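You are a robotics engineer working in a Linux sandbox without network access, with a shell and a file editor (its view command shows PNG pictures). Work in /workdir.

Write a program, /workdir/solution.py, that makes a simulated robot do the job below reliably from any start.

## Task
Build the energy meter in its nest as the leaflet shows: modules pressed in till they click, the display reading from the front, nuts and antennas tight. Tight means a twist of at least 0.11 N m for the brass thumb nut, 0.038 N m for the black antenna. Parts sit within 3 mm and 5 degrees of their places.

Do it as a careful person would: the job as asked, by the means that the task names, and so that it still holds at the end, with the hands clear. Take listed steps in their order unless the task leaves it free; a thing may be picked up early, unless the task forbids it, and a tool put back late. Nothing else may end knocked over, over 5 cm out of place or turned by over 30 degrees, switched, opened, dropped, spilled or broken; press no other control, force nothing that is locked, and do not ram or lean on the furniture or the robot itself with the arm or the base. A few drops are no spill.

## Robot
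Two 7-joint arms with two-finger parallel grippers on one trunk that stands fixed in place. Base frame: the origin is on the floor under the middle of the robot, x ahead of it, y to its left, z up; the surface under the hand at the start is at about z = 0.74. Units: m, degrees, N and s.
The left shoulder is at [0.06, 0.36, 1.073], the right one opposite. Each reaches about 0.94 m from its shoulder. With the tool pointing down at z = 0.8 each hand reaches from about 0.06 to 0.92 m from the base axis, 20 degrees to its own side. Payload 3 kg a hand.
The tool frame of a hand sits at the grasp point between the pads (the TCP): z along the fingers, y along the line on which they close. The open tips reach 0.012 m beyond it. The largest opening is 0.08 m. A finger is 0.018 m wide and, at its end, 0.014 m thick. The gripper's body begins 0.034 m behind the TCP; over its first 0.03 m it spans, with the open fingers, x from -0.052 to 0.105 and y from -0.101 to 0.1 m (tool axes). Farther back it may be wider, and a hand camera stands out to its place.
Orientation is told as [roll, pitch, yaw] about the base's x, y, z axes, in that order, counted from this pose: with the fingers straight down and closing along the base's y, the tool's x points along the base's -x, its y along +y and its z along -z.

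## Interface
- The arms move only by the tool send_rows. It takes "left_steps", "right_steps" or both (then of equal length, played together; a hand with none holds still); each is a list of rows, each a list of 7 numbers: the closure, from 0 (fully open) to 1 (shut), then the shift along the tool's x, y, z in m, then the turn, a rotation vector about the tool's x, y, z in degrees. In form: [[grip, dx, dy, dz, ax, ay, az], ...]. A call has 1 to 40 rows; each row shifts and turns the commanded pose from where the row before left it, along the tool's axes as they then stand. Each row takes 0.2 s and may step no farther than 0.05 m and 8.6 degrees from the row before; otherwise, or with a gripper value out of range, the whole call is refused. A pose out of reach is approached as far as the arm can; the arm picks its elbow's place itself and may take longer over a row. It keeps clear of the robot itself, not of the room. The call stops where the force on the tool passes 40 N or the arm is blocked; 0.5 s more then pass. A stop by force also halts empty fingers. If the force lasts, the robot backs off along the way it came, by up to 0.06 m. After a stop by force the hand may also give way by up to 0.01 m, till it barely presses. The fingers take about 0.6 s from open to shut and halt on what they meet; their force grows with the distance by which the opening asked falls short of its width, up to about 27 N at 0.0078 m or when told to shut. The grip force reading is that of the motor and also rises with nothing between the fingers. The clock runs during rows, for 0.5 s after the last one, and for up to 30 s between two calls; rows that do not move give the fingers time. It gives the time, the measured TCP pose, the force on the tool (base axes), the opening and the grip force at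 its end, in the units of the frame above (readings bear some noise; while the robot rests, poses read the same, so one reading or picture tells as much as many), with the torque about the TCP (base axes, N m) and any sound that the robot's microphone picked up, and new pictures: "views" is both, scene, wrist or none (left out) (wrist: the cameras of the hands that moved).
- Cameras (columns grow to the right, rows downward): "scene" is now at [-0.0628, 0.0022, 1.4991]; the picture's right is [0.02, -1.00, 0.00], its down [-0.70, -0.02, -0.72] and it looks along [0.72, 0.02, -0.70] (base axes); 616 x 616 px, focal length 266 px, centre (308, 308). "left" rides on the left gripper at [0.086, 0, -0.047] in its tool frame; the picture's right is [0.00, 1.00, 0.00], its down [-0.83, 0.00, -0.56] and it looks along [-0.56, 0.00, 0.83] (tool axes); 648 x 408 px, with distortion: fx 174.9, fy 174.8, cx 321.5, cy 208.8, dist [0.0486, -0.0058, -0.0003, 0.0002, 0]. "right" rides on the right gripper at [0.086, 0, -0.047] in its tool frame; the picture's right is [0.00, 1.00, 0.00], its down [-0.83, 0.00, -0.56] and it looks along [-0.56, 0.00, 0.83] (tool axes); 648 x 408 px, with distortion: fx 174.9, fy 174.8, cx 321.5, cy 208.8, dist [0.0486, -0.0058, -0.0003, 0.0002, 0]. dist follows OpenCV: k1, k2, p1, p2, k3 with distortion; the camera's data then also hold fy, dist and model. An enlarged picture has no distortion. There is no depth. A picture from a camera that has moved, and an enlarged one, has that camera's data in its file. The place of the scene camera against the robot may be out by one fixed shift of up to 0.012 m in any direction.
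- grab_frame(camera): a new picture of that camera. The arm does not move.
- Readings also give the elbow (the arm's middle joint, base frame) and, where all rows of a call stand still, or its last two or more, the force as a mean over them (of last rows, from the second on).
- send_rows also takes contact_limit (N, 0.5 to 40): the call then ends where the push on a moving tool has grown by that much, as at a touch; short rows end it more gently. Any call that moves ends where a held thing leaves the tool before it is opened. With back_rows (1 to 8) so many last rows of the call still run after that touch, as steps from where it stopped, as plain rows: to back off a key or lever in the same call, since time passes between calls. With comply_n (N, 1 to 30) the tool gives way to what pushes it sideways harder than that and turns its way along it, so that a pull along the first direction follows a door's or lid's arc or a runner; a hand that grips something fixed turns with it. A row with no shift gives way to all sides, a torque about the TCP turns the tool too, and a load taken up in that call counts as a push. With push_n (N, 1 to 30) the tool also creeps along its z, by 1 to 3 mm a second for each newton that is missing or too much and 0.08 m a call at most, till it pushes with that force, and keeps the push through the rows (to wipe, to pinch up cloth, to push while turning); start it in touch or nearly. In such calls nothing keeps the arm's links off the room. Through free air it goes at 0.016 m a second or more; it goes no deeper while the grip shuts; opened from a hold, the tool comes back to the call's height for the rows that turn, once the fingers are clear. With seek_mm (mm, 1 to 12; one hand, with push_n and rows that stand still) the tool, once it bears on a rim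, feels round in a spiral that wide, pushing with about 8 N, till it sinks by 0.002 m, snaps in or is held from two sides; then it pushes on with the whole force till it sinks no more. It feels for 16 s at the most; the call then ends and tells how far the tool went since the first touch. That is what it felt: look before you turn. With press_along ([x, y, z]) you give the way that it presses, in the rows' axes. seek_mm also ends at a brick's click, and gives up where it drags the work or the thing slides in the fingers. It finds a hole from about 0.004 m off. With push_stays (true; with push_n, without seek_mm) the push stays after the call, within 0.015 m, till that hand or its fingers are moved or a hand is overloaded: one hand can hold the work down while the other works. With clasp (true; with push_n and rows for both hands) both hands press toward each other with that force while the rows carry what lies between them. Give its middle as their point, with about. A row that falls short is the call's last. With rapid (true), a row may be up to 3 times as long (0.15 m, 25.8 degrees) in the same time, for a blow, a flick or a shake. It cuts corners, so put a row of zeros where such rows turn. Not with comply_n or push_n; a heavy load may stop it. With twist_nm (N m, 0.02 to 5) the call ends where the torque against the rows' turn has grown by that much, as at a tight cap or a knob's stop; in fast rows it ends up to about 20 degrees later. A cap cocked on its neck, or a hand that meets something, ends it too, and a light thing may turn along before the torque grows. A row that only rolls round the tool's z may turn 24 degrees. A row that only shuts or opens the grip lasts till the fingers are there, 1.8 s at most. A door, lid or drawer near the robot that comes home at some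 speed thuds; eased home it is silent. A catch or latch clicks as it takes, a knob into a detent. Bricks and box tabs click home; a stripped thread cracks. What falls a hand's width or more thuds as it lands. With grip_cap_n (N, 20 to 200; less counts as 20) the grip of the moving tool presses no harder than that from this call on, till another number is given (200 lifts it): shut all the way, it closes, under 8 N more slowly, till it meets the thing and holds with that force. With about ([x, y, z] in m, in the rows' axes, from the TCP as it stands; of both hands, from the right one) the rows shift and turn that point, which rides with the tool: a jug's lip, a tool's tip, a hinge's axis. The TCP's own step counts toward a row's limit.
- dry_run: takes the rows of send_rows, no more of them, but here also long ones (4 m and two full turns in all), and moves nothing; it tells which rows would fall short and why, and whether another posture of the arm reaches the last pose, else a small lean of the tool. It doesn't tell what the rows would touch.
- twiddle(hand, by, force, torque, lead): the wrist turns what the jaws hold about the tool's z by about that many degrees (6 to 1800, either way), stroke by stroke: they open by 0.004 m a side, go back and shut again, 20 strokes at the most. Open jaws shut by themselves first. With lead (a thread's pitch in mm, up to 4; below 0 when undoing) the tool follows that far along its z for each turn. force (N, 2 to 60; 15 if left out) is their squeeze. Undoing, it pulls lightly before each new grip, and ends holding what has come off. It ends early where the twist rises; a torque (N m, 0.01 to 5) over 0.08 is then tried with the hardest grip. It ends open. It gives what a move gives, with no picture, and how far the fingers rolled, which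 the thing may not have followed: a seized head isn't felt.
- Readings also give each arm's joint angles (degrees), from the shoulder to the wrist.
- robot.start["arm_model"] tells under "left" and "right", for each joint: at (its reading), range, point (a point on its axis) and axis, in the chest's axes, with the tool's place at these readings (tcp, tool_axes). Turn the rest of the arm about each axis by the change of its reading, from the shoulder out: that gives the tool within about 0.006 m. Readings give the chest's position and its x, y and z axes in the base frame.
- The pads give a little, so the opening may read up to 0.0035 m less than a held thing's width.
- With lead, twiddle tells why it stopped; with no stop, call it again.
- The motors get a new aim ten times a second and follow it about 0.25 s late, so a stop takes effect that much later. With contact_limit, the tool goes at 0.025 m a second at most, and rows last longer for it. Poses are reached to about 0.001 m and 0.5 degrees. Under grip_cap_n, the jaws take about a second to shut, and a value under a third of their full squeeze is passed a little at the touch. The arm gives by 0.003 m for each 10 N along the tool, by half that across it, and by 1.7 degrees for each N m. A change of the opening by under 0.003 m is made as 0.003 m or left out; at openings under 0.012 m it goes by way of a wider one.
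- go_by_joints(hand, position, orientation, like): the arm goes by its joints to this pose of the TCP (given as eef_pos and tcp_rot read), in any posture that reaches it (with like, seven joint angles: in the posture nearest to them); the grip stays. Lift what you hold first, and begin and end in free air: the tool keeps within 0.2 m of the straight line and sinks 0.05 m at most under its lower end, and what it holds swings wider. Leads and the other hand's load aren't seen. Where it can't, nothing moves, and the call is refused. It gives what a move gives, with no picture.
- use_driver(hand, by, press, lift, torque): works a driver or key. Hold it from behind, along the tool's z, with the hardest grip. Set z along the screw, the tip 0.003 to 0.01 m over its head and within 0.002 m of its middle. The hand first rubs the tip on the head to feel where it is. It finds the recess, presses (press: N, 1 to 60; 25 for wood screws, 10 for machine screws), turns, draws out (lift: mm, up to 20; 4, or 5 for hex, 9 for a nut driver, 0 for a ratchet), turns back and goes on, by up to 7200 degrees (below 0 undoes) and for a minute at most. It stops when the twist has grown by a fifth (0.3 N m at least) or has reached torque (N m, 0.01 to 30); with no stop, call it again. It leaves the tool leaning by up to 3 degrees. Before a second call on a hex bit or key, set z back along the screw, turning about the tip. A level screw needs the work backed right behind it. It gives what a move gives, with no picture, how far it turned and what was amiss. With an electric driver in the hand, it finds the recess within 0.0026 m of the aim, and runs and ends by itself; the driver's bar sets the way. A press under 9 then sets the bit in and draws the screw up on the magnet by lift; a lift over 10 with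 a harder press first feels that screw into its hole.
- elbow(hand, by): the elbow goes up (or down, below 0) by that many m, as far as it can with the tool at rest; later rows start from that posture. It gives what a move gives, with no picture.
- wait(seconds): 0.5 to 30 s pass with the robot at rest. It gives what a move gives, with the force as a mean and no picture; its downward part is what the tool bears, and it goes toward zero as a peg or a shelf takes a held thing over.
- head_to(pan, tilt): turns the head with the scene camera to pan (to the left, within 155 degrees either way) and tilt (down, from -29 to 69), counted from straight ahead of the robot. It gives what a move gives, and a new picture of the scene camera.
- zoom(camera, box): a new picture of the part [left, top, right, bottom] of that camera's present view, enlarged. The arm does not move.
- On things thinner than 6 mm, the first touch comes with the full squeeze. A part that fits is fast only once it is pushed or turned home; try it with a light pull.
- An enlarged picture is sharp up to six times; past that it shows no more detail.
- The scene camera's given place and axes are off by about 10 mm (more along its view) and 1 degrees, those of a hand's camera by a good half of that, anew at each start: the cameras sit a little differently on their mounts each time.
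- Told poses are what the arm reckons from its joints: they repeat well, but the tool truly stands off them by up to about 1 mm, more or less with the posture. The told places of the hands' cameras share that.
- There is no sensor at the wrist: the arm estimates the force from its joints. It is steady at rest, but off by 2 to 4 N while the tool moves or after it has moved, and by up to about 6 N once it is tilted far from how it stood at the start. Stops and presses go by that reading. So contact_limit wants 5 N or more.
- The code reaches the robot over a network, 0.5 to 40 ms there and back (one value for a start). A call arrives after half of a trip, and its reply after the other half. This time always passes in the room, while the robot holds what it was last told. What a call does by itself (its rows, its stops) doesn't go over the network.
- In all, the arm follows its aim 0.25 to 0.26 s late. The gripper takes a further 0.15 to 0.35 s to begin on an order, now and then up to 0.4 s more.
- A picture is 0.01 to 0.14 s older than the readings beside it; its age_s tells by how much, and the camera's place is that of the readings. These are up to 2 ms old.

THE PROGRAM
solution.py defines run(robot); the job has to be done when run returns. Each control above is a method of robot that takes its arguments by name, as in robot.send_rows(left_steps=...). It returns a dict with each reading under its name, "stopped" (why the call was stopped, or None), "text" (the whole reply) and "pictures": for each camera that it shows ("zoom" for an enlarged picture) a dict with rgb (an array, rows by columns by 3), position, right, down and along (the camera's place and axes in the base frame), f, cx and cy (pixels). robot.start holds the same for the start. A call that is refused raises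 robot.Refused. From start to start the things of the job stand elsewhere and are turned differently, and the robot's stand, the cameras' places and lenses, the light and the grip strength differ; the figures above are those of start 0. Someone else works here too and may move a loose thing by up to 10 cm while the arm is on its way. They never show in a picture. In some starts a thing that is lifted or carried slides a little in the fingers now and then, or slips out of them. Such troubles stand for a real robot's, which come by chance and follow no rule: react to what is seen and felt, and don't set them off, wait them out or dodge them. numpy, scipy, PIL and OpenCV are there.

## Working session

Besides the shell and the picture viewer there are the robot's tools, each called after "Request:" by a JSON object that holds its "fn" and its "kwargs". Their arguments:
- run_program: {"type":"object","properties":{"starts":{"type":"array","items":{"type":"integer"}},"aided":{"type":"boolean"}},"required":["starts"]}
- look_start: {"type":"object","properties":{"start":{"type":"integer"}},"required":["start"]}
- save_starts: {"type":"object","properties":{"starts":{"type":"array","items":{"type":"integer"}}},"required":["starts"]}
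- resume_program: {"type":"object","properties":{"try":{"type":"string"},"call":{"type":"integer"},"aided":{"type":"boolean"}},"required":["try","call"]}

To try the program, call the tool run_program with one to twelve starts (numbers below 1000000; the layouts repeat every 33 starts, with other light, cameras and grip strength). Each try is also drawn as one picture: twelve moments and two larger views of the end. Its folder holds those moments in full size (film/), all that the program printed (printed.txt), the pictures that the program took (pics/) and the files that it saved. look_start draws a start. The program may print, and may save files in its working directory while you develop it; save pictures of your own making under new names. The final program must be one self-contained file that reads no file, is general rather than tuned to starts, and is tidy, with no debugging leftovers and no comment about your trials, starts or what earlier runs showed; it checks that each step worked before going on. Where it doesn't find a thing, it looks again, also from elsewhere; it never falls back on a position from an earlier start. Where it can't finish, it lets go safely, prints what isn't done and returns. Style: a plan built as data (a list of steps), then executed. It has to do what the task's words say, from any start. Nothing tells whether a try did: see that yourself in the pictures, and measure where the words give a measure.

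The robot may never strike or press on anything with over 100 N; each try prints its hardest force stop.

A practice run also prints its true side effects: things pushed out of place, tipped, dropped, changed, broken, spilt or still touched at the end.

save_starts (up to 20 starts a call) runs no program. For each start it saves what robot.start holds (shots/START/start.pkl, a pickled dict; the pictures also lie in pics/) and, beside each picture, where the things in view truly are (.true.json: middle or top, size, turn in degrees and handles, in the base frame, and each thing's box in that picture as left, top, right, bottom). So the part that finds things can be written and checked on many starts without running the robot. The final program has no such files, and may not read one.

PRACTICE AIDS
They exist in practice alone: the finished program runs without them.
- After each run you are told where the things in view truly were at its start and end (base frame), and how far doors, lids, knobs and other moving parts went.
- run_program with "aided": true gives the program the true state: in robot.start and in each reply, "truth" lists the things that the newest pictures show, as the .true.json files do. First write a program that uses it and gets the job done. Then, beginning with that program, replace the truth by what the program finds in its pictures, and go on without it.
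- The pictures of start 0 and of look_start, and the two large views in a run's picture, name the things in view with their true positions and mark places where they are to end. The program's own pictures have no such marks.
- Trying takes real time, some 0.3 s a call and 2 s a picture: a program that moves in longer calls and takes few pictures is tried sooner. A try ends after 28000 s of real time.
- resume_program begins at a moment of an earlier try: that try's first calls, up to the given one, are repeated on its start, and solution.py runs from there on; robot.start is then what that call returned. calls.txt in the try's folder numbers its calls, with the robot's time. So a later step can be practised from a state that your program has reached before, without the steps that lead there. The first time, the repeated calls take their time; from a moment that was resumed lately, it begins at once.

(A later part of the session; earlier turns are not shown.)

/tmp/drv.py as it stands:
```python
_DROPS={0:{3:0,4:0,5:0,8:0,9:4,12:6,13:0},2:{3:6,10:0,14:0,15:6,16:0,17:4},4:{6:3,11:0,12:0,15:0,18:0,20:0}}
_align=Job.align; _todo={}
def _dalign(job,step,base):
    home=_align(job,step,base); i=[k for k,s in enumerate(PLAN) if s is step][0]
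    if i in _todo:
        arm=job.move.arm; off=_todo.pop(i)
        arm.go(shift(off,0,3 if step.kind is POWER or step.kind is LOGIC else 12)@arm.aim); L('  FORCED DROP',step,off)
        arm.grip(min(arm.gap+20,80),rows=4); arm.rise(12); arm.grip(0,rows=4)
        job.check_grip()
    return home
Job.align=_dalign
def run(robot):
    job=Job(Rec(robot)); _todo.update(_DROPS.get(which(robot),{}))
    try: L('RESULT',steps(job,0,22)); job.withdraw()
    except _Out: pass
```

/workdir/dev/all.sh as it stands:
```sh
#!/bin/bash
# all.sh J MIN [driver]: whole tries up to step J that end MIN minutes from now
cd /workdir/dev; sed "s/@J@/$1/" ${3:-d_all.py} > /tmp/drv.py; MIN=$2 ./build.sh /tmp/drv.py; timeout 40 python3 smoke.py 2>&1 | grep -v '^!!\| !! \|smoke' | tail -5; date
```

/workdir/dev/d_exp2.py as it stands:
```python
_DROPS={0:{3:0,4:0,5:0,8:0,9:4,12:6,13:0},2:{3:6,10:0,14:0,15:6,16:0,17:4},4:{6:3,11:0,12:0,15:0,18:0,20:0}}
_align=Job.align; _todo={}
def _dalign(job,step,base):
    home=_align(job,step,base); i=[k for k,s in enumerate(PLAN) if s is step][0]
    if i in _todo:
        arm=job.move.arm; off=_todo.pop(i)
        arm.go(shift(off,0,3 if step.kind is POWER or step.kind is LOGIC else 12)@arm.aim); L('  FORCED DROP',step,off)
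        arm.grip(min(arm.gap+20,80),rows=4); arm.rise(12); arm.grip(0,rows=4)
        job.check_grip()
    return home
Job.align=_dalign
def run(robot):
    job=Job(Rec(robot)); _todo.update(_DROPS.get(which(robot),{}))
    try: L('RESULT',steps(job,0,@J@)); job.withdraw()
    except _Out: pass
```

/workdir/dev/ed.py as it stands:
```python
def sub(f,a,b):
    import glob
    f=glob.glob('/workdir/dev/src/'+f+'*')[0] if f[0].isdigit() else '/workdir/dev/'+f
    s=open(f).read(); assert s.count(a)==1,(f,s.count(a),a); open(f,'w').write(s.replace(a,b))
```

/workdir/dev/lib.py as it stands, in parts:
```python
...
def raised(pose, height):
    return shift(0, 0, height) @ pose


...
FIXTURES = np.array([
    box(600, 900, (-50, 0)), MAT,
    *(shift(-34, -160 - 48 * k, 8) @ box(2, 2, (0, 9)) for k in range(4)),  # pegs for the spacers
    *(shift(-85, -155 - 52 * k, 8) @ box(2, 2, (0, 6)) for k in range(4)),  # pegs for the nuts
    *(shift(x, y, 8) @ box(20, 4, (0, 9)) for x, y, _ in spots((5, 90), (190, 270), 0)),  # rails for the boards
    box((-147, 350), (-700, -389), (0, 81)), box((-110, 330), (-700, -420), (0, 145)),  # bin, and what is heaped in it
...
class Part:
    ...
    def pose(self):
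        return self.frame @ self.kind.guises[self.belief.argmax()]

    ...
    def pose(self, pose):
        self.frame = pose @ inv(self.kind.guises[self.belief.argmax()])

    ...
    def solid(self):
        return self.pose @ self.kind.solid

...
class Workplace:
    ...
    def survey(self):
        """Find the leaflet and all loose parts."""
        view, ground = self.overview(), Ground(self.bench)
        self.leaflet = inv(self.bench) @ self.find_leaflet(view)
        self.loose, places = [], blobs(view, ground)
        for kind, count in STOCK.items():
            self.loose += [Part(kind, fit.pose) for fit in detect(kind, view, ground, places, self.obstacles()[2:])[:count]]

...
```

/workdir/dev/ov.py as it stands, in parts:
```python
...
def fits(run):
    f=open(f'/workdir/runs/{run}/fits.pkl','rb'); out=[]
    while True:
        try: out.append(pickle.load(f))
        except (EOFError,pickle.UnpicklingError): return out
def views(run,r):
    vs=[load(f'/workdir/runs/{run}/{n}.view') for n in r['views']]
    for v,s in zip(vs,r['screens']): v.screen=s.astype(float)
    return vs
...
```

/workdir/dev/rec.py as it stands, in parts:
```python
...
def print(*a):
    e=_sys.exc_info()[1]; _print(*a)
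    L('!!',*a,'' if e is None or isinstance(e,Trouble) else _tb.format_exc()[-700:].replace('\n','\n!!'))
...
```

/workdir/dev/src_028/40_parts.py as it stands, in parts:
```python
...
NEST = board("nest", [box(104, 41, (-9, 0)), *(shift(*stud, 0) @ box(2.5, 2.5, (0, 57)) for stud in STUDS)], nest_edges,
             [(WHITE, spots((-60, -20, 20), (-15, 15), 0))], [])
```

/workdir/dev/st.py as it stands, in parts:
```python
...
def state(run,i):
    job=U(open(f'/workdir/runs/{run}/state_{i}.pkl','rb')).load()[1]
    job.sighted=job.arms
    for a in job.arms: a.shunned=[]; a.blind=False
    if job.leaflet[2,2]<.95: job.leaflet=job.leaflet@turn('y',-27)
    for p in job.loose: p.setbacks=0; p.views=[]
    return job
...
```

```bash
cd /workdir/dev; cat > /tmp/e.py <<'E'
from ed import sub
sub('70',"taken += [*raised(self.bench @ FIXTURES[:2], 2), *(some for part in self.loose + self.fitted for some in part.solid)]",
"taken += [*raised(self.bench @ FIXTURES[:2], 2), self.nest @ NEST.solid[0]]\n            taken += [some for part in self.loose + self.fitted for some in part.solid]")
E
cp /tmp/e.py e1.py; ./p e1.py; ./build.sh; cat src/40_parts.py; ls ../runs | grep ^029; cat st.py
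```

```text
# ---------------------------------------------------------------- the parts
# A board's frame lies in the middle of its top face with x toward the terminal or the antenna sockets.
# A small part's frame lies in its middle with z up; on the meter, its x runs along the boards.

@dataclass(eq=False)
class Kind:
    """What a part looks like, how it may lie, and where the fingers may take it.

    colours pairs a colour with points at which it shows. rests are the turns in which the part lies on a level
    surface, alike those that leave it as it is, guises those that only the mark on its top tells apart; the mark
    of a round part is a row of radii at which its top is plain. A grip from above is a frame on its top, the width
    there along that frame's y, and how far the finger tips reach below it; a deep grip on a flat part may have one of
    the leans. Let go at one of its tilts, the part rocks back onto its face.
    """
    name: str
    solid: np.ndarray
    edges: object
    colours: list
    rests: list
    alike: list
    grips: list
    round: bool = False
    flat: bool = False
    mark: np.ndarray = None
    guises: list = field(default_factory=lambda: LEVEL)
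    tilts: tuple = (0,)
    leans: tuple = (0, 12, -12, 24, -24)

    @cached_property
    def hull(self):
        return corners(self.solid)

    @cached_property
    def radius(self):
        return np.linalg.norm(self.hull, axis=1).max()


def colour(hue=(0, 360), saturation=(0, 1), value=(0, 9)):
    """The test for a colour in a picture that is balanced so that the bare table is a grey of about 0.6."""
    return lambda hsv: np.all((hsv >= [hue[0], saturation[0], value[0]]) & (hsv <= [hue[1], saturation[1], value[1]]), axis=-1)


GREEN = colour((95, 150), (0.45, 1), (0.08, 9))
PURPLE = colour((245, 300), (0.4, 1), (0.08, 9))
ORANGE = colour((15, 45), (0.5, 1), (0.25, 9))
BLUE = colour((198, 232), (0.64, 1), (0.12, 9))
BRASS = colour((28, 90), (0.35, 1), (0.1, 9))
BROWN = colour((10, 48), (0.2, 1), (0.06, 0.55))
BLACK = colour(value=(0, 0.2))
WHITE = colour(saturation=(0, 0.25), value=(0.18, 9))

LEVEL = [np.eye(4)]
HALF_TURNS = [turn("z", a) for a in (0, 180)]
FOUR_WAYS = [*HALF_TURNS, turn("x", 180), turn("y", 180)]
FACES = [np.eye(4), turn("y", 90), turn("x", 90), turn("y", 180), turn("y", -90), turn("x", -90)]
MARK_GRAIN = 0.125
SPINS = [turn("z", a) for a in range(0, 360, 15)]
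STUDS = [(-80, 21), (-80, -21), (50, 21), (50, -21)]
POSTS = [(78, 18), (78, -18)]


def board_edges(sockets, eye):
    out = [oblong((0, 0, 0), 90, 28, 16, 0.06)]
    out += [arc((*stud, 0), radius, 14) for stud in STUDS for radius in (5.3, 3.0)]
    for x, half_x, half_y in sockets:
        out += [walls((x, 0), (half_x + 2.2, half_y + 2.2), 0, 3.6, eye, count=5),
                walls((x, 0), (half_x + 0.5, half_y + 0.5), 0, 3.6, eye, inside=True, count=5)]
    return np.vstack(out)


def power_edges(eye):
    return np.vstack([board_edges([(-54, 11, 17), (-22, 7, 10), (2, 7, 10), (26, 7, 10)], eye),
                      block((73, 0, 7.5), (9, 20, 7.5), eye)])


def logic_edges(eye):
    return np.vstack([board_edges([(-48, 20, 13), (22, 15, 11)], eye), rim((-10, 0, 10.7), 6.3, eye, near=False),
                      *(flanks(post, 3.1, 4, 9, eye, 4) for post in POSTS)])


def cover_edges(eye):
    return np.vstack([oblong((0, 0, 0), 73, 28, 16, 0.06), oblong((-33, 0, 0), 18, 11), oblong((21.25, 10.65, 0), 30, 6.05),
                      *(arc((x, y, 0), 3.1, 14) for x, y, _ in spots((-65, 65), (-21, 21), 0))])


def antenna_edges(eye):
    return np.vstack([flanks((0, 0), 5.9, -29, -15, eye, 5), flanks((0, 0), 5.3, -11, 33, eye, 12),
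                      rim((0, 0, -38), 5.7, eye, near=True), rim((0, 0, -30.2), 5.9, eye, near=True),
                      rim((0, 0, 36), 4.6, eye, near=False, half=1.0)])


def nest_edges(eye):
    out = [oblong((0, 0, 0), 96, 33, 16)]
    for stud in STUDS:
        out += [flanks(stud, 2.5, 10, 43, eye), flanks(stud, 2.5, 48, 55, eye, 3), rim((*stud, 4.4), 5.3, eye, near=True, count=6), arc((*stud, 57), 1.4, 6)]
    return np.vstack(out)


def nut_edges(eye):
    return lathed([(9.3, -3.6, 6.5), (5.8, -6.7, -3.6)], [(8.55, 6.5), (2.8, 6.5), (8.55, -3.6), (5.6, -6.7), (3.4, -6.7)], eye)


def stencil(half, lines=(), frame=None):
    """The mark on a face of these half sizes: lines of text, each with its x and y range, or an embossed oblong."""
    ink = np.zeros(np.rint(2 * np.array(half[::-1]) / MARK_GRAIN).astype(int), np.float32)

    def pixel(x, y):
        return round((half[0] + x) / MARK_GRAIN), round((half[1] - y) / MARK_GRAIN)

    for text, x, y in lines:
        sheet = cv2.putText(np.zeros((90, 500), np.uint8), text, (9, 60), cv2.FONT_HERSHEY_SIMPLEX, 2, 1, 7)
        left, top, width, height = cv2.boundingRect(sheet)
        (a, b), (c, d) = pixel(x[0], y[1]), pixel(x[1], y[0])
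        ink[b:d, a:c] = cv2.resize(sheet[top:top + height, left:left + width].astype(np.float32), (c - a, d - b))
    if frame:
        a = np.radians(np.arange(5, 360, 10))
        ring = np.c_[np.cos(a), np.sin(a)]
        cv2.polylines(ink, [np.array([pixel(*p) for p in 1.6 * ring + np.sign(ring) * (np.array(frame) - 1.6)])], True, 1, 2)
    return cv2.GaussianBlur(ink, (0, 0), 2)


def module(name, half, colours, mark, face=None, outline=None, alike=LEVEL, guises=FOUR_WAYS):
    """A block that is pressed into a socket; face gives the half sizes of an oblong on its top."""
    def edges(eye):
        lines = [oblong((0, 0, half[2]), *face, 6, 0.2)] if face and eye[2] > half[2] + 0.15 * np.hypot(*eye[:2]) else []
        return np.vstack([outline(half, eye) if outline else block(np.zeros(3), half, eye), *lines])
    grips = [(shift(z=half[2]), 2 * half[1], bite) for bite in (8.5, 7, 5.5)]
    return Kind(name, np.array([box(*half)]), edges, colours, FACES if face else FACES[:3], alike, grips, mark=mark, guises=guises)


def turned(name, radius, half, bites, edges, colours, rests=FACES[:2], **more):
    return Kind(name, np.array([box(radius, radius, half)]), edges, colours, rests, SPINS,
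                [(shift(z=half), 2 * radius, bite) for bite in bites], round=True, **more)


def board(name, solid, edges, colours, grips):
    return Kind(name, np.array(solid), edges, colours, LEVEL, LEVEL, grips, flat=True)


BY_THE_EDGES = [(shift(x), 56, bite) for bite in (4.2, 2.8) for x in (-15, 5, -35, -52)]
BARE = spots((-70, -35, 0, 35, 60), (-24, 24), 0)
POWER = board("power board", [box(90, 28, (-1.6, 0)), box((-67.2, 35.2), 12.2, (0, 3.8)), box((-67.2, -40.8), 19.2, (0, 3.8)),
                              box((64, 82), 20, (0, 15))],
              power_edges, [(GREEN, BARE), (ORANGE, spots((67, 79), (-15, 0, 15), 15))],
              [*BY_THE_EDGES, *((shift(x, 0, 3.8), 24.4, 3) for x in (2, -22, 26)), (shift(73, 0, 15), 40, 10), (shift(-54, 0, 3.8), 38.4, 3),
               (shift(73, 0, 15) @ turn("z", 90), 18, 10)])
LOGIC = board("logic board", [box(90, 28, (-1.6, 0)), box((-70.2, 39.2), 15.2, (0, 3.8)), box((-16.3, -3.7), 6.3, (0, 10.7)),
                              box((73.5, 82.5), 22.5, (0, 9.5))],
              logic_edges, [(PURPLE, BARE), (BRASS, spots(78, (-18, 18), (3, 6))), (BLACK, spots((-12, -8), (-3, 3), 8))],
              [*BY_THE_EDGES, (shift(-10, 0, 10.7), 12.6, 6.5), (shift(22, 0, 3.8), 26.4, 3), (shift(-48, 0, 3.8), 30.4, 3),
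               *((shift(-10, 0, 10.7) @ turn("z", a), 12.6, 6) for a in (90, 45, -45))])
COVER = board("cover", [box(73, 28, (-18, 0))], cover_edges,
              [(WHITE, spots((-58, -12, 25, 58), (-22, 22), 0)), (colour((200, 240), (0.35, 1)), spots((-7, 49.5), (6, 10, 15), 0))],
              [(shift(x), 56, 7) for x in (0, 20, -20, 40, -40)])
SUPPLY = module("supply module", (11, 17, 8), [(BLACK, spots((-7, 0, 7), (-12, 12), (-4, 6)))],
                stencil((8.5, 5.5), [("Haldruk", (-7.4, 7.4), (0.1, 3.1)), ("5 V 3 W", (-7.4, 7.4), (-3.7, -0.8))]))
TRANSFORMER = module("transformer", (7, 10, 9.5), [(BLUE, spots((-5, 5), (-7, 0, 7), (-7, 0, 7)))], stencil((5.3, 8.3), frame=(4.5, 7.5)),
                     outline=bevelled, alike=HALF_TURNS, guises=[turn("x", a) for a in (0, 180, 90, 270)])
MARKED = {TRANSFORMER: module("transformer", (7, 10, 9.5), TRANSFORMER.colours, None, face=(4.5, 7.5), outline=bevelled)}
DISPLAY = module("display", (20, 13, 6.5), [(WHITE, spots((-18, 0, 18), (-11, 11), (-4, 6)))],
                 stencil((15.5, 8.6), [("00000.0", (-14.4, 14.4), (-0.2, 5.6)), ("kWh", (3.7, 14.4), (-7.9, -4))]), face=(17, 9.9))
RADIO = module("radio module", (15, 11, 6.2), [(lambda hsv: BROWN(hsv) | WHITE(hsv), spots((-11, 0, 11), (-7, 7), (-4, 4))),
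                                                (BROWN, spots((-12, 12), (-8, 8), -4))],
               stencil((9.5, 5), [("Ionbury", (-7.7, 7.7), (-0.1, 3.8)), ("RM-24", (-6.3, 6.3), (-3.9, -1))]), face=(12.5, 8.5))
SPACER = turned("spacer", 6, 12, (13, 10), lambda eye: tube(6, 2.9, 12, eye), [(WHITE, spots((-3, 3), (-3, 3), (-9, -4, 1)))],
                mark=np.arange(3.5, 5, 0.2), guises=[np.eye(4), turn("y", 180)])
NUT = turned("thumb nut", 9, 6.5, (9.5, 7.5), nut_edges, [(BRASS, spots((-5, 5), (-5, 5), (-3, 1, 5)))], [*FACES[:2], FACES[3]],
             mark=np.arange(3.6, 7.9, 0.2), guises=[np.eye(4), shift(z=3) @ turn("y", 180)], tilts=(0, 20, -20))
ANTENNA = turned("antenna", 5.9, 38, (18,), antenna_edges, [(BLACK, spots((-2, 2), (-2, 2), (-20, -5, 10, 25))), (BRASS, spots((-3, 3), (-3, 3), -37))])
NEST = board("nest", [box(104, 41, (-9, 0)), *(shift(*stud, 0) @ box(2.5, 2.5, (0, 57)) for stud in STUDS)], nest_edges,
             [(WHITE, spots((-60, -20, 20), (-15, 15), 0))], [])


029_start0
029_start16
029_start2
029_start27
029_start31
029_start32
029_start34
029_start36
029_start38
029_start4
029_start40
029_start42
"""load a snapped job offline: from st import *; job=state('020_start6',3)"""
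import pickle,lib,numpy as np
from lib import *
np.set_printoptions(precision=2,suppress=True,linewidth=200)
KINDS={k:v for k,v in vars(lib).items() if isinstance(v,Kind)}; KINDS['PLATED']=MARKED[TRANSFORMER]
class U(pickle.Unpickler):
    def persistent_load(s,i): return None if i=='robot' else KINDS[i]
    def find_class(s,m,n): return getattr(lib,n) if n in ('Job','Arm','Camera','Part','Move') else super().find_class(m,n)
def state(run,i):
    job=U(open(f'/workdir/runs/{run}/state_{i}.pkl','rb')).load()[1]
    job.sighted=job.arms
    for a in job.arms: a.shunned=[]; a.blind=False
    if job.leaflet[2,2]<.95: job.leaflet=job.leaflet@turn('y',-27)
    for p in job.loose: p.setbacks=0; p.views=[]
    return job
def D(T): return f'{T[:3,3].round(1)} y{heading(T):.1f} t{angle(T[:3,2],UP):.1f}'
def DT(T): return f'{T[:3,3].round(1)} {tool_angles(T).round(1)}'
def why(job,tool,width,but=None):
    ob=job.obstacles(but)
    for name,sol in (('fingers',fingers(width+2*ROOM)),('hand',HAND)):
        c=[clearance((tool@sol)[None],o[None])[0] for o in ob]; i=int(np.argmin(c))
        print('   ',name,'%.1f'%c[i],'ob',i,ob[i][:3,3].round(0),np.linalg.norm(ob[i][:3,:3],axis=0).round(1),end='')
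    print('  strain',[round(float(a.strain(tool[None])[0]),2) for a in job.arms])
```

```bash
cd /workdir/dev; cat > t_sv3.py <<'E'
import time
from ov import *
from st import state
import lib
cv2.setNumThreads(1)
for run in sys.argv[1:]:
    job=state(run,1); r=[r for r in fits(run) if r['tag']=='detect'][0]; v=views(run,r)[0]
    job.overview=lambda:v
    old=lib.detect
    def det(kind,view,ground,places,known):
        out=old(kind,view,ground,places,known)
        if kind is lib.SPACER:
            print('  with known',[(f.pose[:3,3].round(0).tolist(),round(f.share,2)) for f in out[:7]])
            o2=old(kind,view,ground,places,known[:1])
            print('  without   ',[(f.pose[:3,3].round(0).tolist(),round(f.share,2)) for f in o2[:7]])
        return out
    lib.detect=det
    job.survey(); lib.detect=old
    print(run,[(p.kind.name,p.pose[:3,3].round(0).tolist()) for p in job.loose if p.kind in (lib.TRANSFORMER,)])
E
./p t_sv3.py 029_start38 029_start40; grep -h -i "spacer" ../runs/029_start38/*.txt ../runs/029_start40/*.txt | head -30; ls ../runs/029_start38 | head -30
```

```text
  with known [([735.0, -213.0, 760.0], 0.81), ([650.0, -238.0, 760.0], 0.8), ([739.0, -170.0, 760.0], 0.78), ([793.0, 54.0, 746.0], 0.48), ([792.0, -5.0, 746.0], 0.48), ([511.0, -118.0, 746.0], 0.43), ([792.0, -68.0, 746.0], 0.39)]
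  without    [([735.0, -213.0, 760.0], 0.81), ([758.0, -44.0, 760.0], 0.8), ([650.0, -238.0, 760.0], 0.8), ([739.0, -170.0, 760.0], 0.78), ([686.0, -215.0, 754.0], 0.7), ([829.0, -5.0, 746.0], 0.58), ([910.0, 179.0, 746.0], 0.56)]
029_start38 [('transformer', [866.0, -228.0, 747.0]), ('transformer', [798.0, -127.0, 747.0]), ('transformer', [796.0, -43.0, 747.0])]
  with known [([419.0, -23.0, 752.0], 0.74), ([420.0, -105.0, 752.0], 0.7), ([786.0, -205.0, 752.0], 0.69), ([793.0, 134.0, 746.0], 0.61), ([808.0, -219.0, 752.0], 0.59), ([841.0, -227.0, 746.0], 0.44), ([511.0, -19.0, 746.0], 0.42)]
  without    [([685.0, -114.0, 754.0], 0.77), ([419.0, -23.0, 752.0], 0.74), ([420.0, -105.0, 752.0], 0.7), ([786.0, -205.0, 752.0], 0.69), ([793.0, 100.0, 746.0], 0.63), ([793.0, 134.0, 746.0], 0.61), ([793.0, 158.0, 746.0], 0.6)]
029_start40 [('transformer', [844.0, -112.0, 747.0]), ('transformer', [754.0, 15.0, 755.0]), ('transformer', [537.0, -219.0, 749.0])]
  60  505s   detect spacer 12s 0.81 0.80 0.78 0.49 0.48 0.45
 476 1463s STEP 8 lay spacer
 481 1471s   locate spacer 0.07 [791.4  70.9 745.6] y89.1 t90.0 off [-1.01 16.75 -0.  ]
 488 1484s   TRI spacer 2 0.09 [822.6  53.5 736. ] y-1.2 t138.2 moved [ 31.14 -17.37  -9.55] 0s
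 488 1484s !! lay spacer: the spacer is not where it was seen 
 495 1497s   slid_hom spacer 0.18 [668.8 119.4 775.1] y-90.0 t0.0 moved [ 2.62 -0.22  0.15]
 499 1505s   detect spacer 1s 0.85 0.58 0.54 0.30 0.29 0.29
 506 1519s   locate spacer 0.78 [759.4 -45.8 759.5] y0.0 t0.0 off [-1.25 -1.84 -0.11]
 512 1525s   refine spacer 0.80 [759.1 -44.6 759.7] y-0.0 t0.0 moved [-0.28  1.2   0.13]
 521 1543s   hold spacer 0.79 [666.1 119.4 832.2] y30.1 t0.2 moved [ 0.13 -0.08 -1.12] [ 0.01  0.11 -0.  ]
 532 1570s   check_pl spacer 0.45 [666.4 118.6 775.2] y30.0 t0.0 moved [ 0.21 -1.04  0.22]
 532 1570s STEP 9 lay spacer
 536 1575s   locate spacer 0.72 [ 740.  -171.2  759.7] y-0.0 t0.0 off [ 1.22 -1.    0.07]
 542 1583s   refine spacer 0.82 [ 742.1 -172.1  759.5] y-0.0 t0.0 moved [ 2.12 -0.88 -0.07]
 551 1605s   hold spacer 0.78 [624.8 119.6 831.7] y179.6 t0.2 moved [ 0.02 -0.06 -0.94] [-0.    0.02  0.  ]
 562 1632s   check_pl spacer 0.53 [623.7 120.2 775.3] y180.0 t0.0 moved [-0.52  0.48  0.33]
 562 1632s STEP 10 lay spacer
 566 1637s   locate spacer 0.73 [ 736.1 -214.3  759.7] y-0.0 t0.0 off [ 0.92 -0.8   0.1 ]
 572 1645s   refine spacer 0.87 [ 737.7 -215.4  759.6] y-0.0 t0.0 moved [ 1.63 -1.06  0.06]
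 581 1671s   hold spacer 0.83 [666.8 -10.1 830.3] y-30.0 t0.1 moved [-0.07 -0.02  0.72] [ 0.01 -0.02  0.  ]
 592 1706s   check_pl spacer 0.38 [667.1 -12.  775.3] y-30.0 t0.0 moved [ 1.   -1.61  0.28]
 592 1706s STEP 11 lay spacer
 596 1712s   locate spacer 0.74 [ 649.2 -238.1  759.8] y-0.0 t0.0 off [-0.53 -0.41  0.23]
 602 1718s   refine spacer 0.86 [ 649.4 -239.3  759.7] y0.0 t0.0 moved [ 0.12 -1.2   0.1 ]
 611 1738s   hold spacer 0.80 [625.  -10.2 832.5] y29.6 t0.2 moved [-0.1  -0.05 -1.21] [ 0.   -0.06  0.  ]
 617 1749s   hold spacer 0.80 [625.2 -11.  824.2] y30.1 t0.1 moved [ 0.07 -0.   -0.04] [ 0.01 -0.08  0.  ]
 622 1762s   hold spacer 0.82 [625.3 -10.4 824.7] y29.8 t0.2 moved [ 0.03 -0.01 -0.01] [ 0.01 -0.08  0.  ]
 632 1796s   check_pl spacer 0.42 [624.6 -10.8 775.2] y30.0 t0.0 moved [ 0.5  -0.47  0.27]
lay spacer: the spacer is not where it was seen
  60  471s   detect spacer 23s 0.74 0.70 0.70 0.61 0.59 0.44
calls.pkl
calls.txt
film
film.png
fits.pkl
log.txt
pics
printed.txt
solution.py
state_0.pkl
state_1.pkl
state_10.pkl
state_11.pkl
state_12.pkl
state_13.pkl
state_14.pkl
state_15.pkl
state_2.pkl
state_3.pkl
state_4.pkl
state_5.pkl
state_6.pkl
state_7.pkl
state_8.pkl
state_9.pkl
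v0009.view
v0009_2.view
v0017.view
v0017_4.view
v0024.view
```

```bash
cd /workdir/dev; sed -i '1s/.*/_DROPS={0:{12:6,13:0,21:0},2:{3:6,10:0,14:0,15:6,17:4},4:{16:0,20:0}}/' d_exp2.py; head -1 d_exp2.py; (time timeout 500 ./p t_mock.py) 2>&1 | tail -15; rm -rf src_030; cp -r src src_030; ./all.sh 22 140 d_exp2.py
```

```text
_DROPS={0:{12:6,13:0,21:0},2:{3:6,10:0,14:0,15:6,17:4},4:{16:0,20:0}}
   rows left [ 562.3 -168.4  825. ] [15. -0.  0.] gap 24 {}
   rows left [ 400.  455. 1000.] [ 0. -0.  0.] gap 24 {}
held None
029_start2 False 0 ['[700.3  -9.6 816.2] y-89.8 t0.3']
   left 1.210242615850317 True [700.2   5.4 824. ] [-89.8   0.1  -0.2]
029_start0 False 0 ['[650.1 -11.  815.2] y-90.0 t0.1']
   right 1.0001226676870163 True [650.1   4.  823. ] [90.  -0.1  0. ]
029_start0 True 0 []
029_start32 False 1 []
  cand [640.7  45.1 774.8] y89.5 t0.0
['[487.  -29.6 752.8] y0.0 t0.0']

real	0m11.814s
user	0m11.199s
sys	0m0.374s
^^
  14    0s RESULT False

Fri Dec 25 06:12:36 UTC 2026
```

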